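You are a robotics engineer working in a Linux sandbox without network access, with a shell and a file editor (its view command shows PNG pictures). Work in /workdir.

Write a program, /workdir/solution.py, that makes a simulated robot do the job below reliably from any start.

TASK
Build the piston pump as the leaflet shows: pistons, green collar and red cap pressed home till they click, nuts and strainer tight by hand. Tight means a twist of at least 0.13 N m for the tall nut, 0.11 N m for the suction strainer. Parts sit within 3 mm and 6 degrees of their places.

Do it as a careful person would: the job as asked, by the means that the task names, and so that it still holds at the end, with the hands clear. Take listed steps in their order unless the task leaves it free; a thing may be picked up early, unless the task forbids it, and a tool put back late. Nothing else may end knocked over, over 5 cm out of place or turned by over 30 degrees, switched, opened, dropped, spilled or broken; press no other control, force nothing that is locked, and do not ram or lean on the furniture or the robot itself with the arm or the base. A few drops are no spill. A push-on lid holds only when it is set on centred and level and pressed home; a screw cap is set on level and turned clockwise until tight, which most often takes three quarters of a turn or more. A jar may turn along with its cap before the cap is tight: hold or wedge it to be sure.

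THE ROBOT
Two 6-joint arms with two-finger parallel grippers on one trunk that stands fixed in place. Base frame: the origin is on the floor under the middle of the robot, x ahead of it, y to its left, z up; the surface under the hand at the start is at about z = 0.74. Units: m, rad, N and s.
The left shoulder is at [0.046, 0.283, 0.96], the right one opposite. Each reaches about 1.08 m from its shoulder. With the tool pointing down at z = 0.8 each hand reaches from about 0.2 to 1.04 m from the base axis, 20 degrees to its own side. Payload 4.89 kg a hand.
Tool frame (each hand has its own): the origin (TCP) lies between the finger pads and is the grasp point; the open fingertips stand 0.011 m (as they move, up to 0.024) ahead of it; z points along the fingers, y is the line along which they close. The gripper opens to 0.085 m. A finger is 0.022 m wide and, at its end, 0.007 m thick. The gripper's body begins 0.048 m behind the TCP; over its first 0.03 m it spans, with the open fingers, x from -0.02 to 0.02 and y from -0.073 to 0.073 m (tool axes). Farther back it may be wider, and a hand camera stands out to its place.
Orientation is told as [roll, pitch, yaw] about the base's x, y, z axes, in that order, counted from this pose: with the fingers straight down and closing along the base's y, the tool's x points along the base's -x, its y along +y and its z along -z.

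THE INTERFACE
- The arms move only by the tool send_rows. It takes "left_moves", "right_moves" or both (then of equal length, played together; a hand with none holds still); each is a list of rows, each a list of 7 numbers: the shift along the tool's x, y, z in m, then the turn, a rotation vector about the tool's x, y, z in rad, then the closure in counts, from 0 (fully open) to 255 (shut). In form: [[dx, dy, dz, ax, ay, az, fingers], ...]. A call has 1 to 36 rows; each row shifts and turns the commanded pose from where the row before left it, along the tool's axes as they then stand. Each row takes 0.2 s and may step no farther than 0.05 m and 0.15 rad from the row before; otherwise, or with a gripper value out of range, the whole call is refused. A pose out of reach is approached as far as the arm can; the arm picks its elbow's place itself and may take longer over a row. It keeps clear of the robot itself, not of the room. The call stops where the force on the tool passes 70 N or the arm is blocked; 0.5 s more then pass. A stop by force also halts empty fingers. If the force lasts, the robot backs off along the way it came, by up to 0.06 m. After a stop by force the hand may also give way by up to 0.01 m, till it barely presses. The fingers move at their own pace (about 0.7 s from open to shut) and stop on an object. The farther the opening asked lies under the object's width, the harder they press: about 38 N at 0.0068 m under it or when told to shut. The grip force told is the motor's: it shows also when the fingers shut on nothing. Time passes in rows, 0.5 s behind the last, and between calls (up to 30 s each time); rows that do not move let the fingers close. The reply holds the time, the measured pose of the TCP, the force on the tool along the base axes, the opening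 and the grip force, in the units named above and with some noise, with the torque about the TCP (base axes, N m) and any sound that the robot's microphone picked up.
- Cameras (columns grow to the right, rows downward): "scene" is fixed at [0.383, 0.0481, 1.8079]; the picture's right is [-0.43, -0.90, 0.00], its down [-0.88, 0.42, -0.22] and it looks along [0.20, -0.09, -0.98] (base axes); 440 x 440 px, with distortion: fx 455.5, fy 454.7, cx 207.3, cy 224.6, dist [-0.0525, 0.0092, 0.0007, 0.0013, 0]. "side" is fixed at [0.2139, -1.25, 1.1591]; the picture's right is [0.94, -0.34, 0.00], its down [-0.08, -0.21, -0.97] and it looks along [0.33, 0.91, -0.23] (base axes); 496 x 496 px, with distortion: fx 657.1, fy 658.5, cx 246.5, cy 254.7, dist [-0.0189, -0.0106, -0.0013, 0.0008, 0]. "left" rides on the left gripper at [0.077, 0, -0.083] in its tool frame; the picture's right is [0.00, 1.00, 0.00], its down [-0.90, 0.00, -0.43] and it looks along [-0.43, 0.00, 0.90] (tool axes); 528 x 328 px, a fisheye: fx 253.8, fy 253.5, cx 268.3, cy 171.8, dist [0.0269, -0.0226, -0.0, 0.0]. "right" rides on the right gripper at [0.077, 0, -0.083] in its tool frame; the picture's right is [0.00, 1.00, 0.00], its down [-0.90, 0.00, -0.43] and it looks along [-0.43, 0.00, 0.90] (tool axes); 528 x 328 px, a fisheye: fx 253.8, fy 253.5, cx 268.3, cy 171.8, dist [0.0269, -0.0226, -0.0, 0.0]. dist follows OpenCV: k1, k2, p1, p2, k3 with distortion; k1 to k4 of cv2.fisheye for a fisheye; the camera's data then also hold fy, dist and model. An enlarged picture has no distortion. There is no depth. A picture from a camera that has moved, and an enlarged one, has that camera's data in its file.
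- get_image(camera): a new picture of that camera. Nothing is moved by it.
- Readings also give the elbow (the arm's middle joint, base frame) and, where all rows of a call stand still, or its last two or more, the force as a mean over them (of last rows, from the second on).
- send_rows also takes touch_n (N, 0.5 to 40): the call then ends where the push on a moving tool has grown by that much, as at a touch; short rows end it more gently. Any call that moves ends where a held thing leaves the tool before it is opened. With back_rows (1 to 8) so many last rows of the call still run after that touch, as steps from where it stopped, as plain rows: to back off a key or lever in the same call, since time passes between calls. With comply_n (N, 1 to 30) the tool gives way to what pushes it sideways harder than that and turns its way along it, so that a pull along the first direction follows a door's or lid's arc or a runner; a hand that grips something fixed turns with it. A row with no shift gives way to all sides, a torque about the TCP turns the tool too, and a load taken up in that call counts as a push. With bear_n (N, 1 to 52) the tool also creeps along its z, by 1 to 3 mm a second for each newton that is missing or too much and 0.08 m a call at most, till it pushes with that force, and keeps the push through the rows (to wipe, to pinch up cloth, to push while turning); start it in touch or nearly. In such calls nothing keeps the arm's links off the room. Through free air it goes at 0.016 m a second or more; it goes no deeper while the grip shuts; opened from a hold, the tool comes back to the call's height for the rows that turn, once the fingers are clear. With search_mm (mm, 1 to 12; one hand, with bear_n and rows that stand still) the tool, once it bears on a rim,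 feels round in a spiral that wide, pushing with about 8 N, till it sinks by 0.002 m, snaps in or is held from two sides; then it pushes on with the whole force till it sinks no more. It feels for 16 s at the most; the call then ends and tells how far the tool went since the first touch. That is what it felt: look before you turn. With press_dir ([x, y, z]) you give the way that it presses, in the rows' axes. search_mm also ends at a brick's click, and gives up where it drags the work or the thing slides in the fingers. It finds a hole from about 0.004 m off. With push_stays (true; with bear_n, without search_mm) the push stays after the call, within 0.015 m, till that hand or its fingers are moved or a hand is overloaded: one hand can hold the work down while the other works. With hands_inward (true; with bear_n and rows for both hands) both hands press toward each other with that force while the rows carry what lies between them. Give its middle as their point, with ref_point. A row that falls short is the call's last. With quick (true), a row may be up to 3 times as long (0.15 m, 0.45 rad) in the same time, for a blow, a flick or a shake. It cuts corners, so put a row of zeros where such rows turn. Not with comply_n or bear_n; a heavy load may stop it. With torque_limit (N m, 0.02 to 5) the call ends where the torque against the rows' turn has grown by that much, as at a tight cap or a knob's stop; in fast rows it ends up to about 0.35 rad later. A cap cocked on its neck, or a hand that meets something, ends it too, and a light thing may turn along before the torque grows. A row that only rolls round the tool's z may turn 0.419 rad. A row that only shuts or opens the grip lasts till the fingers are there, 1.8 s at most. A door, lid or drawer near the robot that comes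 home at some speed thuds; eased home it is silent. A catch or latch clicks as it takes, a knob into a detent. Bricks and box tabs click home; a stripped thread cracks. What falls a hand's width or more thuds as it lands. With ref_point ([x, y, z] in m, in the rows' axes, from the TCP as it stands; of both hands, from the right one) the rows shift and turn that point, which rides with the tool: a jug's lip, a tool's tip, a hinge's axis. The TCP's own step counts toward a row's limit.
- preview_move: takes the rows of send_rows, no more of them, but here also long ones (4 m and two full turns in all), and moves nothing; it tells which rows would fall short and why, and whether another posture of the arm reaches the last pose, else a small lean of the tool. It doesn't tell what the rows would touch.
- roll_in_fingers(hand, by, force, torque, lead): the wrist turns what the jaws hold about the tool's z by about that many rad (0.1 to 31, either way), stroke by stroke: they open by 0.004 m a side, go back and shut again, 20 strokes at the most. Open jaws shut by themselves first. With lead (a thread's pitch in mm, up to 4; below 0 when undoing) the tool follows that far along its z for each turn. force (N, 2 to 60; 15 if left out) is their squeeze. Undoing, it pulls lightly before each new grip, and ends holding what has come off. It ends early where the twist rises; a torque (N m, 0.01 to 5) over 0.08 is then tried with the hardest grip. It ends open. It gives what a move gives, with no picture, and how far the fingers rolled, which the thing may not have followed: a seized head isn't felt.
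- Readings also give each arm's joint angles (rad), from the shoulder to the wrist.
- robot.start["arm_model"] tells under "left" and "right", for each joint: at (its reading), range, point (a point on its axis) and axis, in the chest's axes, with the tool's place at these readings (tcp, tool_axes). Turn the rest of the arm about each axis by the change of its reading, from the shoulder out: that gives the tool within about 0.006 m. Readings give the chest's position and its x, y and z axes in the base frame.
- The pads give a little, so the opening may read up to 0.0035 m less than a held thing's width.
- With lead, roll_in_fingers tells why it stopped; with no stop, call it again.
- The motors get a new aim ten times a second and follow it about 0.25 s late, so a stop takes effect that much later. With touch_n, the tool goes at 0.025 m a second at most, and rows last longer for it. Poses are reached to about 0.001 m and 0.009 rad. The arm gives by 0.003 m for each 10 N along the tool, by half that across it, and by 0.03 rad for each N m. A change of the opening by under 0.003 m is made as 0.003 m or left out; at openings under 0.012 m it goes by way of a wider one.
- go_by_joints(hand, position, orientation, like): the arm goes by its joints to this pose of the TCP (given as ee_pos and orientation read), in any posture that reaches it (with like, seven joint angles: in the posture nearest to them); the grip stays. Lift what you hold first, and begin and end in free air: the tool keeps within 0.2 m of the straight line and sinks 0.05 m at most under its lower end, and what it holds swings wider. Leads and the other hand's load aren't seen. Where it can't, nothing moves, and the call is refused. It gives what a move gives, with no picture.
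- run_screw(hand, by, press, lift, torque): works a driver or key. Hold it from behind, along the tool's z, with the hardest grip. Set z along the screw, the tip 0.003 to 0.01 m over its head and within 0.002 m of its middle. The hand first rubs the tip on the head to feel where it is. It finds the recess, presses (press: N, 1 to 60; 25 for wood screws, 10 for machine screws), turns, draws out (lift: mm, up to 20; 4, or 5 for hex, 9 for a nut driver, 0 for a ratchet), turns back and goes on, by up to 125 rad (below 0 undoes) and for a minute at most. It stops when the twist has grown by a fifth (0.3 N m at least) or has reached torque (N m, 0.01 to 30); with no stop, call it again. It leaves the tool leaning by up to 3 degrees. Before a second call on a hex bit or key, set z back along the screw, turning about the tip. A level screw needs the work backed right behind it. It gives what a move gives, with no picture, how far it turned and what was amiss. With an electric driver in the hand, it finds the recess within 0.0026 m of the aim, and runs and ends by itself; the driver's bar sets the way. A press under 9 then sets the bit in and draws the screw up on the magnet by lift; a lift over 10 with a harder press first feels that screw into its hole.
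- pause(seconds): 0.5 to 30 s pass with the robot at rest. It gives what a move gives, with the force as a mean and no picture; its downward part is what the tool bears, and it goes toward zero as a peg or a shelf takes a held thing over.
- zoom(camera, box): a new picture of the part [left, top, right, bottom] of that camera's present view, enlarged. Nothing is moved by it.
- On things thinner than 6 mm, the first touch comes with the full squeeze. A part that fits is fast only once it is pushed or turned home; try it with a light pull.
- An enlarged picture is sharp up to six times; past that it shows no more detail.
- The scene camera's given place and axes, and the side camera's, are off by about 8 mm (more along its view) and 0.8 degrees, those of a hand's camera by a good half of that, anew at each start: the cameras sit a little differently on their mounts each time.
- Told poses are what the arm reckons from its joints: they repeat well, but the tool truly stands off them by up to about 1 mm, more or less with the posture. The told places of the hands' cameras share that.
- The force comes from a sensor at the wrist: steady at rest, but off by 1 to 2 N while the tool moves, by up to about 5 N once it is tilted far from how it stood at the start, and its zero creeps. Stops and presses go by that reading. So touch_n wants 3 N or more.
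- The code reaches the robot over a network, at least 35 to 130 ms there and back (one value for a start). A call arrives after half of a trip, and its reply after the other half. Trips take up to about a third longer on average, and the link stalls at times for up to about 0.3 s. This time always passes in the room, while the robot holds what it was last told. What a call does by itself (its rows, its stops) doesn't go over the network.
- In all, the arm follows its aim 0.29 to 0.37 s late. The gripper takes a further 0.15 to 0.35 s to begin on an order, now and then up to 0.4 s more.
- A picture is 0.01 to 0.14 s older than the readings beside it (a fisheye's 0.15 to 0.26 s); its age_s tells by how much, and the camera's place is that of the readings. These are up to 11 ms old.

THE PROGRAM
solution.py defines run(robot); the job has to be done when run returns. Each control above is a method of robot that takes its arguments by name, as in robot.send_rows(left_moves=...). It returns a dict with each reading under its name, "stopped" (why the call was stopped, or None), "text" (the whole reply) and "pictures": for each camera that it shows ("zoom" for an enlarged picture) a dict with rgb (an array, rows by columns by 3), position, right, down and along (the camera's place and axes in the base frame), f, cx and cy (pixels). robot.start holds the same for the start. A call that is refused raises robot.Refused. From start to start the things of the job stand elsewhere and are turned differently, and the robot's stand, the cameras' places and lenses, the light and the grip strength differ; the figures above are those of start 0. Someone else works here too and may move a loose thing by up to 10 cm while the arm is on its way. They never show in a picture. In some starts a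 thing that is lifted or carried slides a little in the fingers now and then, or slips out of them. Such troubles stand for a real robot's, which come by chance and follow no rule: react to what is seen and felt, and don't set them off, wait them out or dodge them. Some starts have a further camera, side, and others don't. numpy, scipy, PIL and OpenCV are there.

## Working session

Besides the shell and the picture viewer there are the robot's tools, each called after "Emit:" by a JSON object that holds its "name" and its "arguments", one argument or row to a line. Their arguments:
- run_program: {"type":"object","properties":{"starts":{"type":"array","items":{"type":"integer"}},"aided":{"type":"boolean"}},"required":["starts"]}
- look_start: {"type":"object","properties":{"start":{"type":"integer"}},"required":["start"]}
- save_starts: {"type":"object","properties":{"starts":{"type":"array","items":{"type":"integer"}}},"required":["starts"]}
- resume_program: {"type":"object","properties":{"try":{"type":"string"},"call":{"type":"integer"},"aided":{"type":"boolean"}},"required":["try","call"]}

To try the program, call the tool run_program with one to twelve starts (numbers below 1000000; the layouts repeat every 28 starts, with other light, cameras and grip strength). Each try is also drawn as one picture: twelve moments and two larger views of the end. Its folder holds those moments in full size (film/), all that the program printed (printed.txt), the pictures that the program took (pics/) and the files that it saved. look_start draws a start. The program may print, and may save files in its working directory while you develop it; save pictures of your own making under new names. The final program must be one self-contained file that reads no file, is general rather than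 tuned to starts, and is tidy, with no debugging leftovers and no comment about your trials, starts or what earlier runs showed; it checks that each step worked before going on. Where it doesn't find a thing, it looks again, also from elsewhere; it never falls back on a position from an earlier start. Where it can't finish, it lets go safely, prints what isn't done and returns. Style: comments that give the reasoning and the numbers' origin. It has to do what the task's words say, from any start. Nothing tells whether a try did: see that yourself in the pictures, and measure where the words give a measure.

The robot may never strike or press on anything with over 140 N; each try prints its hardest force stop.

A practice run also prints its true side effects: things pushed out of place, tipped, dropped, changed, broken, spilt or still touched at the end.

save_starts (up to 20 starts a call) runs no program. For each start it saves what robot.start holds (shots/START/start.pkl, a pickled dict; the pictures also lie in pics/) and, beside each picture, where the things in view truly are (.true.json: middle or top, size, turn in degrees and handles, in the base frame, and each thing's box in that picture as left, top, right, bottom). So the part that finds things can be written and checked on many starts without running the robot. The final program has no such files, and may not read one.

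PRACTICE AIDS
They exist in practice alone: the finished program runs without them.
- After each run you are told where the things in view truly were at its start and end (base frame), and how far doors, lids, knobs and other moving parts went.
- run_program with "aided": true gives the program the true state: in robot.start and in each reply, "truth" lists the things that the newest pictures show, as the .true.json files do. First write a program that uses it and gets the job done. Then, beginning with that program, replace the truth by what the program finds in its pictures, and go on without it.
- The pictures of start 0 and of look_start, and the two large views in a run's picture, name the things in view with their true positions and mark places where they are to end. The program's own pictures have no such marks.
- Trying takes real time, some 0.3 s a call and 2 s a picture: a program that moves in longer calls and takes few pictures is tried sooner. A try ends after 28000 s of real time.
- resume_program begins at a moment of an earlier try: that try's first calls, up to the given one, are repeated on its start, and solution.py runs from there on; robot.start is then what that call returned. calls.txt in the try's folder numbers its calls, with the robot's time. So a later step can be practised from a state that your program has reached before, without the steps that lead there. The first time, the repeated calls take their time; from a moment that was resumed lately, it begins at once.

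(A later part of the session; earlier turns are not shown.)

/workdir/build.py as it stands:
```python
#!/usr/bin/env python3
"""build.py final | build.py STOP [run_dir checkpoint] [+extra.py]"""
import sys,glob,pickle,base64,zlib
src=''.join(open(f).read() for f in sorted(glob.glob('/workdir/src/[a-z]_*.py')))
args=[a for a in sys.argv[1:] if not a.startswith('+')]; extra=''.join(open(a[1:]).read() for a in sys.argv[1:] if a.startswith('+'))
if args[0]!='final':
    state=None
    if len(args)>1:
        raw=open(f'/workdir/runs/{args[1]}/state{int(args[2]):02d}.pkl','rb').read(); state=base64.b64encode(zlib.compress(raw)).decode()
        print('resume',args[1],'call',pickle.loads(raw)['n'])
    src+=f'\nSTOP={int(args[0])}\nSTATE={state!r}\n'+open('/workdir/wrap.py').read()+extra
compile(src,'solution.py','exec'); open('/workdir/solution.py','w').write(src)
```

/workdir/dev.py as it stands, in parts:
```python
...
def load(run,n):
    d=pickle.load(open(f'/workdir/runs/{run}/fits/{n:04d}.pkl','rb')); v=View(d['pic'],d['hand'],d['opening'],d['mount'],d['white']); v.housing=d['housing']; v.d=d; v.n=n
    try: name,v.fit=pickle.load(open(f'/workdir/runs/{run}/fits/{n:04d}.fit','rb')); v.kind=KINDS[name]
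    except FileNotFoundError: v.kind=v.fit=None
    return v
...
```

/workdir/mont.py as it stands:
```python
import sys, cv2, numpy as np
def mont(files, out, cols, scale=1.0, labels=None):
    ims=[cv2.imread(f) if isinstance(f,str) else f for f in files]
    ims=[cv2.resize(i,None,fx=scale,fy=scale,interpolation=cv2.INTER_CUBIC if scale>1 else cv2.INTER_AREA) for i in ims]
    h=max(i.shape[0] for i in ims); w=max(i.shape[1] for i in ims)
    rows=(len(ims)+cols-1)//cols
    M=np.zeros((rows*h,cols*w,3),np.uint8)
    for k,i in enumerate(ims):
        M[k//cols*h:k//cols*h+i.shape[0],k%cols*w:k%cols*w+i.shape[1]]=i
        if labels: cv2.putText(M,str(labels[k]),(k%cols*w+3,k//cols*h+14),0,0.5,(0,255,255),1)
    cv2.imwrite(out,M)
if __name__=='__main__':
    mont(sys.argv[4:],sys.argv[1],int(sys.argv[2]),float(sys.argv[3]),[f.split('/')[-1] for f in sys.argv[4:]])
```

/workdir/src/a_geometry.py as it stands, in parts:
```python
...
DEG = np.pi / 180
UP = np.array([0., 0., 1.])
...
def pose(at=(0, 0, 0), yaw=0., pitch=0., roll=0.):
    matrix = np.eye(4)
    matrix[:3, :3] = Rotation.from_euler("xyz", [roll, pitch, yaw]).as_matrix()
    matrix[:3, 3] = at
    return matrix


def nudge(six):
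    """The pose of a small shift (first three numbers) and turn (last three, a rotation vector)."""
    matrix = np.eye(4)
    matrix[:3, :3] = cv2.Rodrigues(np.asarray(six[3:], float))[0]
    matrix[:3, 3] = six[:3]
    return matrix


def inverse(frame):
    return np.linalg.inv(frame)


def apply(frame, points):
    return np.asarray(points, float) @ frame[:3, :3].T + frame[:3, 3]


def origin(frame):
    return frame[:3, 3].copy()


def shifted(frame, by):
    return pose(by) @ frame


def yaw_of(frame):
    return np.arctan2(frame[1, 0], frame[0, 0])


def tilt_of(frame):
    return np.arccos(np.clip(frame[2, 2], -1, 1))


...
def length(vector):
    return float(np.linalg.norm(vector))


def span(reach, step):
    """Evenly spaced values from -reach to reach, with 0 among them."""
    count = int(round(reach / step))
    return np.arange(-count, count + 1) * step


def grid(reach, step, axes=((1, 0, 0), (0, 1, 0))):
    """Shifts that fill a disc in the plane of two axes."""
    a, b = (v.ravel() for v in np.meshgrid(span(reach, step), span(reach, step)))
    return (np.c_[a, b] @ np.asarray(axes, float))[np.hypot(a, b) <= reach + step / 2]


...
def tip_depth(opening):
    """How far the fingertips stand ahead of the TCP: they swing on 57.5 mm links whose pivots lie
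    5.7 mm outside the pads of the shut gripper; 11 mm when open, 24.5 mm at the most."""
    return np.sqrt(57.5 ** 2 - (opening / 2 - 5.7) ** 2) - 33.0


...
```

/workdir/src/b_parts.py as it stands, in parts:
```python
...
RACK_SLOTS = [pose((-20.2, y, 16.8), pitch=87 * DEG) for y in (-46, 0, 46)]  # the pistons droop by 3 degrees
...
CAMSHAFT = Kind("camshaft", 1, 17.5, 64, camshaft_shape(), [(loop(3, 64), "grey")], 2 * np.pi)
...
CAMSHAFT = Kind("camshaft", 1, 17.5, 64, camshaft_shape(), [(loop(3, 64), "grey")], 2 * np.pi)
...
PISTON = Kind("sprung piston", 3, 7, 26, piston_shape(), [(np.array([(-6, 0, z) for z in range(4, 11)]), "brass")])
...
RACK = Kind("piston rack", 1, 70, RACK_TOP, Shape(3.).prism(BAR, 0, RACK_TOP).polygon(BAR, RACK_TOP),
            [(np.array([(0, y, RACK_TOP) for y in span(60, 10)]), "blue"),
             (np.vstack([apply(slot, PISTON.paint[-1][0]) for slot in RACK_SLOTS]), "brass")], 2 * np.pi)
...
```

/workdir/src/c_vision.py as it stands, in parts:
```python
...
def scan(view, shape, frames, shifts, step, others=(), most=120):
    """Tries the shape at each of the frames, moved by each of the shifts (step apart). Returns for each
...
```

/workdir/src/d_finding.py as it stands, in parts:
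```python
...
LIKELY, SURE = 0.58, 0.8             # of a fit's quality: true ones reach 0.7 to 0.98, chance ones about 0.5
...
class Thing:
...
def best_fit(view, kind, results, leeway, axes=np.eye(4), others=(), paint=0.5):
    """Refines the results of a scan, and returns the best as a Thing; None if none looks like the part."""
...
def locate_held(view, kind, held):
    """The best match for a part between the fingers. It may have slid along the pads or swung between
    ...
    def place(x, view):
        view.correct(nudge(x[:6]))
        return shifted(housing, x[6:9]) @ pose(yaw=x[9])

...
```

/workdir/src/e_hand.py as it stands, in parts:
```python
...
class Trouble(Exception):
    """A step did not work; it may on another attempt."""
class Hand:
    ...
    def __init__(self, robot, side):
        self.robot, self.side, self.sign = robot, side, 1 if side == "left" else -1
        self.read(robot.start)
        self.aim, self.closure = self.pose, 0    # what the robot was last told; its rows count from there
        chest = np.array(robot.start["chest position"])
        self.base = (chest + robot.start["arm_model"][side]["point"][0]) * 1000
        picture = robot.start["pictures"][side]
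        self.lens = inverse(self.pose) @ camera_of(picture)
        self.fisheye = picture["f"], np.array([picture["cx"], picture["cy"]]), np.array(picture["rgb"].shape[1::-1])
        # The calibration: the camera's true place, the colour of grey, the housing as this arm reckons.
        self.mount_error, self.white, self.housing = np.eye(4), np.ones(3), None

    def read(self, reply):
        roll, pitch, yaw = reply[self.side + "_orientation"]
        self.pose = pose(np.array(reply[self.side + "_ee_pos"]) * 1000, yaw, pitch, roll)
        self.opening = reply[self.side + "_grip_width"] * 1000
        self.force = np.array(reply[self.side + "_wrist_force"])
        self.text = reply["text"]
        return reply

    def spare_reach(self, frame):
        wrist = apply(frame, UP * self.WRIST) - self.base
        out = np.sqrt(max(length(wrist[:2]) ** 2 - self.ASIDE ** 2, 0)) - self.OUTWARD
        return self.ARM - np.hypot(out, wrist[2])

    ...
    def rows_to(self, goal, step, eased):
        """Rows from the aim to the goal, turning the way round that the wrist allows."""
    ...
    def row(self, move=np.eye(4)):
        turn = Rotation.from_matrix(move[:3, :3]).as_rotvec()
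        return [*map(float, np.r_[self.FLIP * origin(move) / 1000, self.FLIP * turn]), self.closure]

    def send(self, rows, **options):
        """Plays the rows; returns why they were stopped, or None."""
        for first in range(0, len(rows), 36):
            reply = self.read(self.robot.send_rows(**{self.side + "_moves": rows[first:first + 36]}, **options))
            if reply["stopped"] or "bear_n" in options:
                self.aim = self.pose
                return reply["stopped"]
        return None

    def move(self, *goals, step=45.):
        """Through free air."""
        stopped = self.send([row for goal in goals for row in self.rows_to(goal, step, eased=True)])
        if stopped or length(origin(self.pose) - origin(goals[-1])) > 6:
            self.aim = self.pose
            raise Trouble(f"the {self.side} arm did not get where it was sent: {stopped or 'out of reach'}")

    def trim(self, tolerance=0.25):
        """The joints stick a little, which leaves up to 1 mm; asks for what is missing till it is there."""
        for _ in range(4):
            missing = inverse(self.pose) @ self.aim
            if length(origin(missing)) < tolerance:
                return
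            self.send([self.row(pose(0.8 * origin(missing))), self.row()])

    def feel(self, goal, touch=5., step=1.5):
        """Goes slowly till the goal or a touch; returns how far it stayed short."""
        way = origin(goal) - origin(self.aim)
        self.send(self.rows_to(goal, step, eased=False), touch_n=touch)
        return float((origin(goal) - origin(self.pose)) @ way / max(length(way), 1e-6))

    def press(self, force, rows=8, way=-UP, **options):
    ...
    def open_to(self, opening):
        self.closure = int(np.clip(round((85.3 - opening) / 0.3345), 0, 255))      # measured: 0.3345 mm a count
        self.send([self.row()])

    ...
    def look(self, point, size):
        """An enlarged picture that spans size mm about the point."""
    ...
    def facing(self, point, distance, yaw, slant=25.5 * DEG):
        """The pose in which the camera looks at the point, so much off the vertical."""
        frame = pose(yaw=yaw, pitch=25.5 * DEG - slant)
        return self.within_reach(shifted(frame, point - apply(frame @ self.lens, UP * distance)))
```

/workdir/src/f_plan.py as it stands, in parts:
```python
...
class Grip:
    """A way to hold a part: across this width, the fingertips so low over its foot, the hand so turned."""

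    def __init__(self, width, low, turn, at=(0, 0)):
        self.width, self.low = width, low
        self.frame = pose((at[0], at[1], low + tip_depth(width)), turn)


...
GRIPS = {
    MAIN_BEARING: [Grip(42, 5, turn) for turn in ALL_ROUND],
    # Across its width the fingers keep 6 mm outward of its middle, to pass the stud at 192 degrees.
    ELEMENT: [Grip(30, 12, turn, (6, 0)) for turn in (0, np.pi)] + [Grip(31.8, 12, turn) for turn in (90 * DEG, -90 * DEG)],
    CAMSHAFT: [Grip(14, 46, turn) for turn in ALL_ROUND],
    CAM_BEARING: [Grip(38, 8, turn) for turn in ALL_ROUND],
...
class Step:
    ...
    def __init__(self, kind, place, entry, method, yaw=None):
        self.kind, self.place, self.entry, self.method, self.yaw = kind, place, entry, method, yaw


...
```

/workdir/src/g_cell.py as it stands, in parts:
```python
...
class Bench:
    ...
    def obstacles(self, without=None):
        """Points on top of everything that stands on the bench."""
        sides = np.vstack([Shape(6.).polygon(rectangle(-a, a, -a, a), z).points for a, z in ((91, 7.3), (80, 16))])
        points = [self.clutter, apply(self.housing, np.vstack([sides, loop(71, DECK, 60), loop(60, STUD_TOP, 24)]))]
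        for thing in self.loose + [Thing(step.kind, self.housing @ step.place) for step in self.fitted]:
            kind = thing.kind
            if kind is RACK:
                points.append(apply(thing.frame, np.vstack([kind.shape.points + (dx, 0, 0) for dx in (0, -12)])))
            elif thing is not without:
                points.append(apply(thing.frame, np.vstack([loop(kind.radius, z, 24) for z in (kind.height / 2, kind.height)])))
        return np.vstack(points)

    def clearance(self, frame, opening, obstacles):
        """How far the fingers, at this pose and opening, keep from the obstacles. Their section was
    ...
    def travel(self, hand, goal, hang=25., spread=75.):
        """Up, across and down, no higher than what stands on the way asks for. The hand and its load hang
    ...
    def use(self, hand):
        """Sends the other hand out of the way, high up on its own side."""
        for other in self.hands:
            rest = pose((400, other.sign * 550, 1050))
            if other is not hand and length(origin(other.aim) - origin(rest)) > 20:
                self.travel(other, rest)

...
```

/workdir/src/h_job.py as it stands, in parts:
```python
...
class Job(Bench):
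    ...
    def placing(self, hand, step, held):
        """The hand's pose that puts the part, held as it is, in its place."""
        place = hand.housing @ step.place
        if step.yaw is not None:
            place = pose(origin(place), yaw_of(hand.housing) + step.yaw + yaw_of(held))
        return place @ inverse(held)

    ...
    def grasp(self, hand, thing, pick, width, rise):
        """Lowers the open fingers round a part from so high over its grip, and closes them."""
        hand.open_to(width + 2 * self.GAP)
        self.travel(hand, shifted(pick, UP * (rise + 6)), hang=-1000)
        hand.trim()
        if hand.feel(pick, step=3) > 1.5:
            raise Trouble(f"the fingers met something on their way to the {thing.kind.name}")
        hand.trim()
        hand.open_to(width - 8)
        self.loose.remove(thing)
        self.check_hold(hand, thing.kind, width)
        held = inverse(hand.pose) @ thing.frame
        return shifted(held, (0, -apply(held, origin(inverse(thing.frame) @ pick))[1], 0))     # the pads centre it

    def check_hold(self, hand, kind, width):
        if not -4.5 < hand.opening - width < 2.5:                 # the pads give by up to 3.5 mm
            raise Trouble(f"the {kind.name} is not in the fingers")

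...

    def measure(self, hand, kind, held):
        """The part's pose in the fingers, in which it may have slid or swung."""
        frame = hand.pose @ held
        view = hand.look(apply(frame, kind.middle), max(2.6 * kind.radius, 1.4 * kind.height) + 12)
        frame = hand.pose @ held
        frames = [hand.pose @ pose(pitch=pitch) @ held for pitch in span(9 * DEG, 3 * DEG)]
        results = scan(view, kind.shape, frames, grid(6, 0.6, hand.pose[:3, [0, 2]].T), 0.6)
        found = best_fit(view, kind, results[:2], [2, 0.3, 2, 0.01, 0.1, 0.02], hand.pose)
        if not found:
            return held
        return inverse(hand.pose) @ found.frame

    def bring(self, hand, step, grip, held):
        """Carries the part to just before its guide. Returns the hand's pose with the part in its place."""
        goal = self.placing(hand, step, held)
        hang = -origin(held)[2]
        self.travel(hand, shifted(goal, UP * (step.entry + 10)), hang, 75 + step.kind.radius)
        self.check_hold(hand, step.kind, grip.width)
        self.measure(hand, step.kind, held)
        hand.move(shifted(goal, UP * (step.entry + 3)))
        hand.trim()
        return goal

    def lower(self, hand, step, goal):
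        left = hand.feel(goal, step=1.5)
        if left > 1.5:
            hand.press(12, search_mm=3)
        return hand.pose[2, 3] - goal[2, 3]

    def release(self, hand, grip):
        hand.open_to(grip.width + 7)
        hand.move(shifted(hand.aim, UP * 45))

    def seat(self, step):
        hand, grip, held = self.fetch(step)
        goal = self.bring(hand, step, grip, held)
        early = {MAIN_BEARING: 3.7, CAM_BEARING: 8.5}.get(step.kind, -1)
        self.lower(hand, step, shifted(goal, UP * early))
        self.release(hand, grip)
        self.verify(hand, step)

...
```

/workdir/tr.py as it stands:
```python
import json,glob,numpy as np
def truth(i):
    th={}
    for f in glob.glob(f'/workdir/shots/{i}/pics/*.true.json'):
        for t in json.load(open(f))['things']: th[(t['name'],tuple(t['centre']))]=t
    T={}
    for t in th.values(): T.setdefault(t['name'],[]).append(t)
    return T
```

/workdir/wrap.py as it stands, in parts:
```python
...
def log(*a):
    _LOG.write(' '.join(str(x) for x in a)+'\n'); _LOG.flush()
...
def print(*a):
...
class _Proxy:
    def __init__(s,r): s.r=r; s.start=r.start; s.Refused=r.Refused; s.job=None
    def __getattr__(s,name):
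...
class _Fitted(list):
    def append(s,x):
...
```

```bash
cd /workdir && cat > lg.sh <<'E'
#!/bin/bash
# lg.sh run from to  (checkpoints)
sed -n "/checkpoint $2 /,/checkpoint $3 /p" /workdir/runs/$1/log.txt | grep -v -E "^[0-9]+ (pause|zoom)" | sed -E -e 's/(left|right) joints allow[^]]*\]//' -e "s/EXTRA \[\(.(left|right)(_mean| joints).*//" -e 's/send_rows //' -e 's/the force on the tool changed by as much as was asked; the commanded pose now lies on the row.s line, as far along as the tool got/TOUCH/' -e 's/; the commanded pose is now the measured one//' -e 's/ \((left|right) hand\)//' -e 's/ +/ /g' -e 's/\[ /[/g' -e 's/ \]/]/g' -e 's/\|\| *$//' | cut -c1-${W:-260}
E
chmod +x lg.sh; ./lg.sh 011_start2 2 3 | cut -c1-150; ./lg.sh 011_start0 3 4 | cut -c1-150 | head -20
```

```text
==== checkpoint 2 call 120 real 154s
121 right_moves=1 c=1 | t195 at[50.9 0.2 150.4 0.3 0. 0.1] err[-0. 0.2 0.4] F[0. 0.2 -0.2] Tq[-0.04 0.02 0.] w84.8 f0.1 
122 right_moves=11 c=1 | t198 at[-94.6 232.9 105.9 -7.7 -0.2 -0.1] err[0.2 -0. 0.8] F[0.3 0.1 0.] Tq[-0.06 0.08 0.] w84.8 f0.1 
 fit@124 pump element scan 0.82 q 0.83 in housing [-97. 231.8 0. -6.7 0. -0.] in hand [-2.6 -0.9 -105.9 0.9 0.2 0.1]
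125 right_moves=1 c=135 | t201 at[-94.7 232.7 105.9 -7.6 -0.2 -0.1] err[0.1 -0.2 0.8] F[0. 0.3 -0.1] Tq[-0.09 0.03 0.] w40.5 f0.0 
126 right_moves=2 c=135 | t202 at[-91.3 230.7 56.1 -6.5 -0.1 -0.2] err[-0.2 -0.4 0.4] F[-0.5 0.6 0.] Tq[-0.12 -0.02 0.01] w40.5 f0.0 
127 right_moves=2 c=135 | t203 at[-91.2 230.6 56.1 -6.5 -0.1 -0.1] err[-0.1 -0.5 0.4] F[-0.5 0.7 -0.3] Tq[-0.12 -0.02 0.] w40.5 f0.1 
128 right_moves=2 c=135 | t204 at[-91.6 231.7 55.2 -6.5 -0.1 -0.1] err[-0.5 0.6 -0.5] F[-0.3 0.5 0.] Tq[-0.12 -0.01 0.01] w40.5 f0.0 
129 right_moves=2 c=135 | t205 at[-90.7 231. 56.1 -6.5 -0.1 -0.1] err[0.4 -0.1 0.4] F[0.2 0.2 -0.1] Tq[-0.07 0.06 -0.02] w40.5 f0.0 
130 right_moves=2 c=135 | t206 at[-90.8 231. 56. -6.5 -0.1 -0.1] err[0.3 -0.1 0.3] F[0. 0.4 0.] Tq[-0.09 0.03 -0.02] w40.5 f0.0 
131 right_moves=7 touch_n=5.0 c=135 | t208 at[-90.5 231.1 35.5 -6.5 -0.1 -0.2] err[0.6 -0. -0.2] F[0.1 0.5 0.2] Tq[-0.09 0.03 0.01] w40.5 f0.1 
132 right_moves=2 c=135 | t210 at[-91.5 231. 35.5 -6.5 -0.1 -0.1] err[-0.4 -0.1 -0.2] F[0.3 0.4 0.1] Tq[-0.09 0.05 0.] w40.5 f0.1 
133 right_moves=2 c=135 | t211 at[-91.5 231. 35.5 -6.5 -0.1 -0.1] err[-0.4 -0.1 -0.2] F[0. 0.5 0.] Tq[-0.1 0.01 0.] w40.5 f0.0 
134 right_moves=2 c=135 | t212 at[-90.6 231. 35.5 -6.5 -0.1 -0.1] err[0.5 -0.1 -0.2] F[0.5 0.2 -0.1] Tq[-0.06 0.09 0.01] w40.5 f0.1 
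135 right_moves=2 c=135 | t213 at[-90.6 231. 35.6 -6.5 -0.1 -0.1] err[0.5 -0.1 -0.1] F[0.4 0.3 0.1] Tq[-0.07 0.08 0.01] w40.5 f0.1 
136 right_moves=1 c=189 | t215 at[-91.4 231.4 37. -6.5 -0.2 -0.1] err[-0.3 0.3 1.3] F[-0.5 -0.2 2.3] Tq[-0.03 0.01 -0.02] w30.0 f36.9 
137 right_moves=29 c=189 | t221 at[-28. 49.5 97.9 120.3 -0.4 0.] err[0.3 0.5 0.9] F[-0.5 0.3 -1.2] Tq[-0.05 -0.04 0.] w30.0 f37.2 
 fit@139 pump element scan 0.41 q 0.26 in housing [-28.1 50. 56.6 120.1 -3.4 0.1] in hand [0.3 0.1 -40.8 -0.2 -3. 0.1]
140 right_moves=1 c=189 | t224 at[-28. 49.5 90.5 120.3 -0.4 0.] err[0.3 0.5 0.5] F[0.3 0.5 -2.5] Tq[-0.08 0.09 0.01] w30.0 f36.0 
141 right_moves=2 c=189 | t225 at[-28.1 49.5 90.5 120.3 -0.4 0.] err[0.2 0.5 0.5] F[0. 0.7 -2.2] Tq[-0.12 0.04 0.] w30.0 f37.0 
142 right_moves=2 c=189 | t226 at[-28. 48.5 89.9 120.3 -0.4 0.] err[0.3 -0.5 -0.1] F[-0.2 0.6 -2.2] Tq[-0.11 0.02 0.] w30.0 f36.3 
143 right_moves=2 c=189 | t227 at[-28.9 49.6 89.4 120.3 -0.4 0.] err[-0.6 0.6 -0.6] F[-0.1 1. -2.2] Tq[-0.14 0. -0.01] w30.0 f36.6 
144 right_moves=2 c=189 | t228 at[-27.6 48.4 90.7 120.3 -0.4 0.] err[0.7 -0.6 0.7] F[0.5 0.6 -2.] Tq[-0.12 0.1 0.01] w30.0 f36.9 
145 right_moves=14 touch_n=5.0 c=189 | t230 at[-27.5 48.1 85.8 120.3 -0.4 -0.1] err[0.8 -0.9 15.8] F[1.4 0.4 -0.8] Tq[-0.05 -0.03 -0.02] w30.0 f37.3 |
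146 right_moves=8 bear_n=12 press_dir=[0.01 0. 1.] search_mm=3 c=189 | t234 at[-27.1 48.6 70.5 120.3 0.1 0.2] err[0.4 0.5 -15.3] F[0.3 -0.5 1.] Tq[-0.
147 right_moves=1 c=144 | t235 at[-27.1 48.7 70.5 120.3 0.1 0.2] err[0. 0.1 0.] F[0. 0.1 -0.6] Tq[-0.04 0.04 0.] w36.7 f0.0 
148 right_moves=2 c=144 | t236 at[-27.1 48.4 114.9 120.3 0.1 0.2] err[0. -0.2 -0.6] F[-0.2 0.3 -0.6] Tq[-0.08 0.01 -0.01] w36.7 f0.1 
149 right_moves=2 c=144 | t237 at[-25.2 44.2 149.6 120.3 0.1 0.1] err[0.3 0.1 -0.4] F[-0.7 0.4 -0.6] Tq[-0.08 -0.05 -0.01] w36.7 f0.1 
 fit@151 pump element scan 0.79 q 0.82 in housing [-26. 43.6 35. 120.2 0.3 0.1] in hand [0.1 0.5 -114.6 -0.1 0.2 -0.2]
==== checkpoint 3 call 151 real 198s
==== checkpoint 3 call 153 real 222s
154 left_moves=1 c=1 | t262 at[-25. 44.5 149.9 119.2 -0.1 -0.] err[0.4 0.4 -0.1] F[-1. 0.9 -0.2] Tq[-0.12 -0.13 0.] w85.2 f0.0 
155 left_moves=23 c=1 | t267 at[29.6 169.8 107.4 2.5 0.1 -0.1] err[0.2 0.2 -0.1] F[-0.7 0.1 0.9] Tq[-0.01 -0.1 0.01] w85.2 f0.1 
 fit@157 pump element scan 0.84 q 0.82 in housing [29.6 169.8 0. 4.5 0. -0.] in hand [0.2 0.1 -107.3 2. -0.1 0.2]
158 left_moves=1 c=135 | t270 at[29.7 170. 107.4 2.5 0.1 -0.2] err[0.3 0.4 -0.1] F[-0.7 -0.2 0.8] Tq[0.01 -0.1 0.01] w40.5 f0.0 
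159 left_moves=2 c=135 | t272 at[35.7 170.3 55.7 4.7 0.3 -0.1] err[0.1 0.1 -0.1] F[-0.8 -0.7 0.9] Tq[0.08 -0.11 0.01] w40.5 f0.0 
160 left_moves=7 touch_n=5.0 c=135 | t274 at[36. 170.2 35.1 4.7 0.2 -0.1] err[0.4 -0. -0.7] F[-0.5 0.1 0.5] Tq[-0.02 -0.07 0.01] w40.5 f0.1 
161 left_moves=2 c=135 | t275 at[35.2 170.6 35.9 4.7 0.2 -0.1] err[-0.4 0.4 0.1] F[-0.1 0.2 0.2] Tq[-0.02 -0.01 0.01] w40.5 f0.1 
162 left_moves=2 c=135 | t276 at[35.2 170.5 35.9 4.7 0.2 -0.1] err[-0.4 0.3 0.1] F[-0.1 -0.1 0.2] Tq[0.01 -0.02 0.01] w40.5 f0.1 
163 left_moves=2 c=135 | t277 at[36. 170. 35.8 4.7 0.2 -0.1] err[0.4 -0.2 -0.] F[-0.3 0.1 0.1] Tq[-0.01 -0.04 0.] w40.5 f0.0 
164 left_moves=2 c=135 | t278 at[36. 170. 35.9 4.7 0.2 -0.1] err[0.4 -0.2 0.1] F[-0.4 0. -0.2] Tq[0. -0.05 0.] w40.5 f0.1 
165 left_moves=1 c=189 | t280 at[36. 170. 35.9 4.7 0.2 -0.1] err[0.4 -0.2 0.1] F[-0.5 -0.2 -0.1] Tq[0.04 -0.06 0.] w30.0 f37.6 
166 left_moves=29 c=189 | t287 at[-28.7 -50. 95.1 -119.6 0.3 -0.1] err[-0.1 -0.4 -0.8] F[-0.7 -0.5 -1.] Tq[0.05 -0.07 0.02] w30.0 f38.0 
 fit@168 pump element scan 0.60 q 0.42 in housing [-26.4 -46.1 55.8 -119.6 -3.4 -0.] in hand [-4.3 0.1 -39.6 -0. -3.7 0.1]
169 left_moves=1 c=189 | t289 at[-28.3 -49.9 88.9 -119.6 0.3 -0.1] err[0.3 -0.3 0.] F[-0.9 -0.1 -0.8] Tq[-0.02 -0.12 0.02] w30.0 f37.5 
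170 left_moves=2 c=189 | t290 at[-28.5 -49.8 88.8 -119.6 0.3 -0.1] err[0.1 -0.2 -0.1] F[-1. 0. -0.7] Tq[-0.01 -0.13 0.01] w30.0 f37.5 
171 left_moves=14 touch_n=5.0 c=189 | t292 at[-28.1 -50. 86.1 -119.6 0.3 -0.1] err[0.5 -0.4 17.2] F[-0.7 0.4 0.1] Tq[-0.06 -0.09 0.02] w30.0 f37.1 || 
172 left_moves=8 bear_n=12 press_dir=[-0. 0. 1.] search_mm=3 c=189 | t296 at[-30.3 -51.8 69.9 -119.6 0.1 -0.2] err[-2.2 -1.8 -16.2] F[-1.3 0.5 1.] Tq[
173 left_moves=1 c=144 | t298 at[-30.3 -51.9 69.9 -119.6 0.1 -0.2] err[0. -0.1 0.] F[-0.7 0.2 0.] Tq[-0.04 -0.09 0.01] w36.9 f0.0 
174 left_moves=2 c=144 | t300 at[-29.9 -52.1 114.5 -119.6 0.1 -0.1] err[0.4 -0.3 -0.4] F[-1. 0.2 -0.3] Tq[-0.03 -0.13 0.] w36.9 f0.2 
```

```bash
cd /workdir && python3 - <<'E'
from tr import *
out=[]
for s in range(28):
    T=truth(s)
    for p in T['sprung piston']:
        head=np.array(p['centre'])*1e3-[13,0,0]
        for n in('camshaft','cam bearing','transfer tube'):
            for t in T[n]:
                r=np.array(t['centre'])*1e3-head
                if -110<r[0]<30 and abs(r[1])<50: out.append((s,n,r[:2].round()))
for o in out: print(o)
E
```

```text
(10, 'transfer tube', array([-44., -26.]))
(12, 'camshaft', array([-61., -15.]))
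(13, 'cam bearing', array([-68.,  27.]))
(14, 'cam bearing', array([-78., -41.]))
(14, 'cam bearing', array([-78.,   5.]))
(16, 'cam bearing', array([-46., -26.]))
(18, 'transfer tube', array([-72., -35.]))
(20, 'camshaft', array([-20., -45.]))
```

```bash
cd /workdir && python3 - <<'E'
s=open('src/e_hand.py').read()
s=s.replace('''        self.aim, self.closure = self.pose, 0    # what the robot was last told; its rows count from there
''','''        self.aim, self.closure = self.pose, 0    # what the robot was last told; its rows count from there
        self.arrivals = 0                        # how many free moves have confirmed that aim
''')
i=s.index('    def send(self'); j=s.index('    def feel(')
s=s[:i]+'''    def send(self, rows, **options):
        """Plays the rows; returns why they were stopped, or None."""
        for first in range(0, len(rows), 36):
            reply = self.read(self.robot.send_rows(**{self.side + "_moves": rows[first:first + 36]}, **options))
            if reply["stopped"] or "bear_n" in options:
                self.aim, self.arrivals = self.pose, 0
                return reply["stopped"]
        return None

    def move(self, *goals, step=45.):
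        """Through free air."""
        stopped = self.send([row for goal in goals for row in self.rows_to(goal, step, eased=True)])
        miss = inverse(self.aim) @ self.pose
        if stopped or length(origin(miss)) > 10:
            self.aim, self.arrivals = self.pose, 0
            raise Trouble(f"the {self.side} arm did not get where it was sent: {stopped or 'out of reach'}")
        # After a contact the robot's aim is not known exactly. The arm arrives within 1 mm of it, by
        # chance on either side, so the mean of the arrivals since then tells it.
        self.arrivals = min(self.arrivals + 1, 5)
        self.aim = self.aim @ nudge(np.r_[origin(miss), Rotation.from_matrix(miss[:3, :3]).as_rotvec()] / self.arrivals)

    def settle(self, goal):
        """Moves there, and asks once more if it stays off by more than the joints' steps explain."""
        for _ in range(3):
            self.move(goal)
            if length(origin(self.pose) - origin(goal)) < 0.9:
                return
            self.arrivals = min(self.arrivals, 1)

'''+s[j:]
open('src/e_hand.py','w').write(s)

s=open('src/f_plan.py').read()
s=s.replace('''    def __init__(self, width, low, turn, at=(0, 0)):
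        self.width, self.low = width, low
        self.frame = pose((at[0], at[1], low + tip_depth(width)), turn)
''','''    def __init__(self, width, low, turn, at=(0, 0), lean=0., axes=np.eye(4)):
        self.width, self.low = width, low
        self.frame = axes @ pose((at[0], at[1], low), turn, lean) @ pose(UP * tip_depth(width))
''')
s=s.replace('''    CAMSHAFT: [''','''    # By head and spring, the pads 3 mm short of the spring's end. The hand leans back to pass the studs,
    # and may lean aside to pass a tall neighbour of the rack.
    PISTON: [Grip(14, -5, 0, (-2, 0), -14 * DEG, pose(pitch=-90 * DEG) @ pose(roll=roll)) for roll in span(12 * DEG, 12 * DEG)],
    CAMSHAFT: [''')
open('src/f_plan.py','w').write(s)

s=open('src/g_cell.py').read()
i=s.index("            kind = thing.kind\n"); j=s.index("        return np.vstack(points)")
s=s[:i]+'''            if thing is not without:
                points.append(apply(thing.frame, thing.kind.shape.points))
'''+s[j:]
open('src/g_cell.py','w').write(s)

s=open('src/h_job.py').read()
s=s.replace('''        self.travel(hand, shifted(pick, UP * (rise + 6)), hang=-1000)
        hand.trim()
''','''        hand.settle(shifted(pick, UP * (rise + 6)))
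''').replace('''        hand.trim()
        hand.open_to(width - 8)
        self.loose.remove(thing)
''','''        hand.open_to(width - 8)
        self.loose = [other for other in self.loose if other is not thing]
''')
i=s.index('    def measure('); j=s.index('    def lower(')
s=s[:i]+'''    def measure(self, hand, kind, held):
        """The part's pose in the fingers, in which it may have slid or swung."""
        view = hand.look(apply(hand.pose @ held, kind.middle), max(2.6 * kind.radius, 1.4 * kind.height) + 12)
        found = locate_held(view, kind, held)
        if not found or found.quality < LIKELY:
            return held
        return inverse(hand.pose) @ found.frame

    def bring(self, hand, step, grip, held):
        """Carries the part to just before its guide. Returns the hand's pose with the part in its place."""
        goal = self.placing(hand, step, held)
        hang = -origin(held)[2]
        self.travel(hand, shifted(goal, UP * (step.entry + 8)), hang, 75 + step.kind.radius)
        self.check_hold(hand, step.kind, grip.width)
        goal = self.placing(hand, step, self.measure(hand, step.kind, held))
        hand.settle(shifted(goal, UP * (step.entry + 3)))
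        return goal

    def plug(self, step):
        rack = [thing for thing in self.loose if thing.kind is RACK][0]
        count = sum(done.kind is PISTON for done in self.fitted)
        obstacles = self.obstacles(without=rack)
        thing = Thing(PISTON, rack.frame @ RACK_SLOTS[count])
        grip = max(GRIPS[PISTON], key=lambda grip: min(8, self.clearance(thing.frame @ grip.frame, 22, obstacles)) - tilt_of(thing.frame @ grip.frame))
        held = inverse(GRIPS[PISTON][1].frame)
        hand = max(self.hands, key=lambda hand: min(hand.spare_reach(shifted(thing.frame @ grip.frame, UP * 60)),
                                                    hand.spare_reach(shifted(self.placing(hand, step, held), UP * 70))))
        self.use(hand)
        hand.open_to(85)
        self.travel(hand, hand.facing(rack.middle, 215, yaw_of(rack.frame), 30 * DEG))
        view = hand.look(rack.middle, 165)
        rack.frame = best_fit(view, RACK, scan(view, RACK.shape, [shifted(rack.frame, UP * (hand.housing[2, 3] - rack.frame[2, 3]))], grid(8, 1), 1), [2, 2, .3, 0, 0, .03], paint=0).frame
        thing.frame = rack.frame @ RACK_SLOTS[count]
        hand.look(thing.middle, 40)
        pick = thing.frame @ grip.frame
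        self.travel(hand, shifted(pick, UP * 30))
        hand.look(thing.middle, 40)
        self.grasp(hand, thing, pick, 14, 12)
        hand.look(thing.middle, 40)
        hand.feel(shifted(hand.aim, -17 * thing.frame[:3, 2]), touch=10, step=3)
        hand.look(apply(hand.pose @ held, PISTON.middle), 40)
        goal = self.placing(hand, step, held)
        way = (hand.housing @ step.place)[:3, 2]
        before = shifted(goal, -way * (step.entry + 3))
        self.travel(hand, shifted(before, UP * 25), 32, 75)
        self.measure(hand, PISTON, held)
        hand.settle(before)
        self.measure(hand, PISTON, held)
        hand.feel(shifted(goal, -way * 3), touch=8, step=1)
        hand.look(apply(hand.pose @ held, PISTON.middle), 40)
        hand.feel(shifted(goal, way * 6), touch=25, step=0.5)
        hand.look(apply(hand.pose @ held, PISTON.middle), 40)
        hand.open_to(21)
        hand.move(shifted(hand.aim, UP * 50))
        hand.look(apply(hand.housing @ step.place, PISTON.middle), 40)

'''+s[j:]
s=s.replace("left = hand.feel(goal, step=1.5)","left = hand.feel(goal, touch=8, step=1.5)")
open('src/h_job.py','w').write(s)
E
cat > x_arr.py <<'E'
E
./build.py 7 011_start0 4; tail -3 runs/011_start0/calls.txt
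```

```text
resume 011_start0 call 177
175 300.7 s send_rows
176 301.8 s pause
177 301.9 s zoom
```

Emit:
{"name": "resume_program", "arguments": {
  "try": "011_start0",
  "call": 177
}}

```text
start 0: the program crashed; ended at 302 s after 0 calls; force stops 0; side effects: none; picture: runs/012_start0/film.png
truly, at the start (base frame, m): main bearing middle [0.609, 0.325, 0.746], turned -16.0 degrees; camshaft middle [0.755, -0.184, 0.772], turned -125.0 degrees; cam bearing middle [0.463, 0.159, 0.747], turned 38.0 degrees; pump element middle [0.506, 0.086, 0.753], turned 172.0 degrees; transfer tube middle [0.571, -0.22, 0.755], turned -106.0 degrees; pump element middle [0.664, 0.154, 0.753], turned -174.0 degrees; transfer tube middle [0.557, -0.333, 0.755], turned 67.0 degrees; pump element middle [0.695, 0.322, 0.753], turned -163.0 degrees; transfer tube middle [0.765, -0.295, 0.755], turned -46.0 degrees; collector ring middle [0.687, -0.418, 0.755], turned -175.0 degrees; sprung piston middle [0.735, 0.266, 0.758], turned -90.0 degrees; tall nut middle [0.644, -0.224, 0.762], turned -84.0 degrees; sprung piston middle [0.735, 0.22, 0.758], turned -90.0 degrees; tall nut middle [0.688, -0.212, 0.762], turned -84.0 degrees; sprung piston middle [0.735, 0.174, 0.758], turned -90.0 degrees; tall nut middle [0.641, -0.275, 0.762], turned -88.0 degrees
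truly, at the end (base frame, m): main bearing middle [0.635, -0.015, 0.773], turned -16.0 degrees; camshaft middle [0.755, -0.184, 0.772], turned -125.0 degrees; cam bearing middle [0.463, 0.159, 0.747], turned 38.0 degrees; pump element middle [0.686, -0.016, 0.787], turned 167.0 degrees; transfer tube middle [0.571, -0.22, 0.755], turned -106.0 degrees; pump element middle [0.61, -0.059, 0.787], turned 53.0 degrees; transfer tube middle [0.557, -0.333, 0.755], turned 67.0 degrees; pump element middle [0.61, 0.029, 0.787], turned -40.0 degrees; transfer tube middle [0.765, -0.295, 0.755], turned -46.0 degrees; collector ring middle [0.687, -0.418, 0.755], turned -175.0 degrees; sprung piston middle [0.735, 0.266, 0.758], turned -90.0 degrees; tall nut middle [0.644, -0.224, 0.762], turned -84.0 degrees; sprung piston middle [0.735, 0.22, 0.758], turned -90.0 degrees; tall nut middle [0.688, -0.212, 0.762], turned -84.0 degrees; sprung piston middle [0.735, 0.174, 0.758], turned -90.0 degrees; tall nut middle [0.641, -0.275, 0.762], turned -88.0 degrees
      ~~~~^^^^^^^^^^^^^^^
  File "solution.py", line 1123, in run
    job = Job(robot)
  File "solution.py", line 1198, in _i
    _init(j,robot); robot.job=j; _JOB[0]=j; j.fitted=_Fitted()
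    ~~~~~^^^^^^^^^
  File "solution.py", line 858, in __init__
    self.hands = [Hand(robot, "left"), Hand(robot, "right")]
                  ~~~~^^^^^^^^^^^^^^^
  File "solution.py", line 682, in __init__
    picture = robot.start["pictures"][side]
              ~~~~~~~~~~~~~~~~~~~~~~~^^^^^^
KeyError: 'left'

Traceback (most recent call last):
  File "solution.py", line 1218, in run
    _print('fitted',len(_JOB[0].fitted),'calls',_N[0],'real',round(time.time()-_T0))
                        ^^^^^^^^^^^^^^
AttributeError: 'NoneType' object has no attribute 'fitted'
```

```bash
cd /workdir && python3 - <<'E'
s=open('build.py').read()
s=s.replace("    src+=f'\\nSTOP","    stub=pickle.load(open('/workdir/shots/0/start.pkl','rb')); stub['pictures']={k:{**v,'rgb':v['rgb']*0} for k,v in stub['pictures'].items() if k in('left','right')}\n    src+=f'\\nSTUB={base64.b64encode(zlib.compress(pickle.dumps(stub))).decode() if state else None!r}\\n'\n    src+=f'\\nSTOP")
open('build.py','w').write(s)
s=open('wrap.py').read()
s=s.replace("s.start=r.start;","s.start=pickle.loads(zlib.decompress(base64.b64decode(STUB))) if STUB else r.start;")
open('wrap.py','w').write(s)
E
./build.py 7 011_start0 4
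```

```text
resume 011_start0 call 177
```

Emit:
{"name": "resume_program", "arguments": {
  "try": "011_start0",
  "call": 177
}}

```text
start 0: the program ran to its end; ended at 445 s after 105 calls; force stops 0; side effects: none; picture: runs/013_start0/film.png
truly, at the start (base frame, m): main bearing middle [0.609, 0.325, 0.746], turned -16.0 degrees; camshaft middle [0.755, -0.184, 0.772], turned -125.0 degrees; cam bearing middle [0.463, 0.159, 0.747], turned 38.0 degrees; pump element middle [0.506, 0.086, 0.753], turned 172.0 degrees; transfer tube middle [0.571, -0.22, 0.755], turned -106.0 degrees; pump element middle [0.664, 0.154, 0.753], turned -174.0 degrees; transfer tube middle [0.557, -0.333, 0.755], turned 67.0 degrees; pump element middle [0.695, 0.322, 0.753], turned -163.0 degrees; transfer tube middle [0.765, -0.295, 0.755], turned -46.0 degrees; collector ring middle [0.687, -0.418, 0.755], turned -175.0 degrees; sprung piston middle [0.735, 0.266, 0.758], turned -90.0 degrees; tall nut middle [0.644, -0.224, 0.762], turned -84.0 degrees; sprung piston middle [0.735, 0.22, 0.758], turned -90.0 degrees; tall nut middle [0.688, -0.212, 0.762], turned -84.0 degrees; sprung piston middle [0.735, 0.174, 0.758], turned -90.0 degrees; tall nut middle [0.641, -0.275, 0.762], turned -88.0 degrees
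truly, at the end (base frame, m): main bearing middle [0.635, -0.015, 0.773], turned -16.0 degrees; camshaft middle [0.755, -0.184, 0.772], turned -125.0 degrees; cam bearing middle [0.463, 0.159, 0.747], turned 38.0 degrees; pump element middle [0.686, -0.015, 0.787], turned 174.0 degrees; transfer tube middle [0.571, -0.22, 0.755], turned -106.0 degrees; pump element middle [0.609, -0.06, 0.787], turned 56.0 degrees; transfer tube middle [0.557, -0.333, 0.755], turned 67.0 degrees; pump element middle [0.609, 0.029, 0.787], turned -47.0 degrees; transfer tube middle [0.765, -0.295, 0.755], turned -46.0 degrees; collector ring middle [0.687, -0.418, 0.755], turned -175.0 degrees; sprung piston middle [0.618, -0.046, 0.788], turned 150.0 degrees; tall nut middle [0.644, -0.224, 0.762], turned -84.0 degrees; sprung piston middle [0.618, 0.014, 0.788], turned 31.0 degrees; tall nut middle [0.688, -0.212, 0.762], turned -84.0 degrees; sprung piston middle [0.671, -0.015, 0.788], turned -90.0 degrees; tall nut middle [0.641, -0.275, 0.762], turned -88.0 degrees
fitted 7 calls 282 real 179
```

```bash
cd /workdir && (echo "==== checkpoint 4 "; cat runs/013_start0/log.txt) > /tmp/l && cp /tmp/l runs/013_start0/log.txt; W=300 ./lg.sh 013_start0 4 5; grep -E "touch_n=(8|25)" runs/013_start0/log.txt | tail -4 | cut -c1-330; python3 mont.py v/a.png 5 0.6 $(ls runs/013_start0/fits/*.jpg | head -10)
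```

```text
==== checkpoint 4 
178 left=1 c=1 | t303 at[-25.3 -44.2 149.7 -119.6 0.1 -0.2] err[0.1 -0.1 -0.3] F[-0.9 -0.3 -0.1] Tq[0.05 -0.12 0.] w84.9 f0.1 
179 left=24 c=1 | t309 at[83.2 234. 124.7 -0.3 -4.5 0.] err[0.2 -0.1 0.3] F[-0.8 -0.1 0.8] Tq[0. -0.1 0.01] w84.3 f0.1 
 fit@181 piston rack scan 0.79 q 0.88 in housing [108.4 235. 0. 0. 0. -0.] in hand [15.2 1.3 -126.4 0.3 4.6 0.1]
184 left=4 c=1 | t313 at[79.5 188.8 65. 0.2 -17. -0.1] err[0.2 -0.2 -0.2] F[-1. 0. 1.2] Tq[0. -0.05 -0.01] w84.3 f0.1 
187 left=1 c=183 | t316 at[79.6 188.8 65.2 0.2 -17. -0.1] err[0.2 -0.1 0.1] F[-1.1 0. 1.2] Tq[0.01 -0.06 -0.01] w24.3 f0.1 
188 left=1 c=183 | t317 at[79.5 188.7 52.9 0.2 -17.1 -0.1] err[0.2 -0.3 -0.3] F[-0.5 -0.7 0.7] Tq[0.1 -0.01 0.03] w24.3 f0.0 
189 left=6 touch_n=5.0 c=183 | t319 at[79.5 188.7 35.3 0.2 -17.1 -0.1] err[0.2 -0.3 0.1] F[-0.8 -1. 0.7] Tq[0.14 -0.05 0.05] w24.3 f0.0 
190 left=1 c=237 | t321 at[79.4 188.6 35.3 0.2 -17. -0.1] err[0.1 -0.4 0.1] F[-1. -0.8 0.7] Tq[0.08 -0.05 0.03] w14.1 f37.5 
193 left=6 touch_n=10 c=237 | t324 at[63.1 189.1 34.5 0.2 -17.1 -0.1] err[0.7 0.2 0.2] F[-0.5 -0.8 0.9] Tq[0.11 0. 0.02] w14.1 f37.8 
196 left=13 c=237 | t329 at[-1.4 0.4 91.2 -0.1 -14.1 0.1] err[0.5 0.4 -0.6] F[-1.1 -0.6 0.7] Tq[0.07 -0.09 0.02] w14.1 f37.4 
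 fit@198 sprung piston scan 0.46 q 0.45 in housing [2. 0.9 77.9 178.7 84.4 178.8] in hand [-0.1 0.5 -13.8 180. 70.3 -180.]
199 left=1 c=237 | t331 at[-1. -0.4 66.6 -0.1 -14.2 0.1] err[0.9 -0.4 -0.2] F[-1.5 -0.3 0.1] Tq[0.04 -0.16 0.01] w14.1 f37.8 
200 left=1 c=237 | t332 at[-1.3 -0.4 66.4 -0.1 -14.1 0.1] err[0.6 -0.4 -0.4] F[-1.5 -0.2 0.3] Tq[0.02 -0.17 0.01] w14.1 f37.7 
 fit@202 sprung piston scan 0.48 q 0.32 in housing [12.3 1. 49.7 178.3 86.8 178.2] in hand [9.1 1.3 -19.5 -179.9 72.7 180.]
203 left=14 touch_n=8 c=237 | t337 at[12. -0.4 67.1 -0.1 -14. 0.2] err[-0.1 -0.4 0.3] F[-1.5 -1. -0.7] Tq[0.13 -0.06 0.04] w14.1 f37.9 
206 left=19 touch_n=25 c=237 | t343 at[16.7 -1. 66.9 -0.2 -13.2 0.2] err[-4.4 -1. 0.1] F[-18.3 -0.3 -0.1] Tq[0.07 0.16 0.05] w14.1 f37.6 || heard: snap EXTRA [('heard', 'snap')]
209 left=1 c=192 | t346 at[16.6 -1. 66.9 -0.2 -13.2 0.2] err[-4.5 -1. 0.1] F[-1.3 -0.7 0.6] Tq[0.1 -0.14 0.03] w21.6 f0.0 
210 left=2 c=192 | t347 at[22. -0.2 117.9 -0.1 -13.7 0.] err[0.9 -0.2 1.1] F[-0.8 -0.3 0.5] Tq[0.05 -0.04 0.] w21.6 f0.0 
==== checkpoint 5 call 212 real 58s
237  left=15 touch_n=8 c=237 | t383 at[ -5.7  10.   67.5 120.3 -13.7   0. ] err[ 0.4 -0.5  0.7] F[-0.6 -2.  -2.3] Tq[-0.21 -0.05  0.06] w14.1 f25.5 || 
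240  left=19 touch_n=25 c=237 | t388 at[ -9.   14.7  69.  120.2 -13.   -0.1] err[ 1.6 -3.6  2.2] F[  4.9 -14.5  -1.5] Tq[-0.38 -0.22  0.05] w14.1 f26.2 || 
273  left=15 touch_n=8 c=237 | t434 at[  -5.9   -9.7   66.9 -119.9  -13.8   -0.2] err[0.1 0.7 0.1] F[-0.9  0.3 -0.4] Tq[-0.01 -0.11  0.03] w14.1 f26.7 || 
276  left=18 touch_n=25 c=237 | t440 at[  -8.4  -15.2   67.1 -119.8  -13.3   -0.3] err[2.1 3.  0.3] F[ 3.1 11.1 -0.2] Tq[ 0.09 -0.14  0.  ] w14.1 f26.4 || 
```

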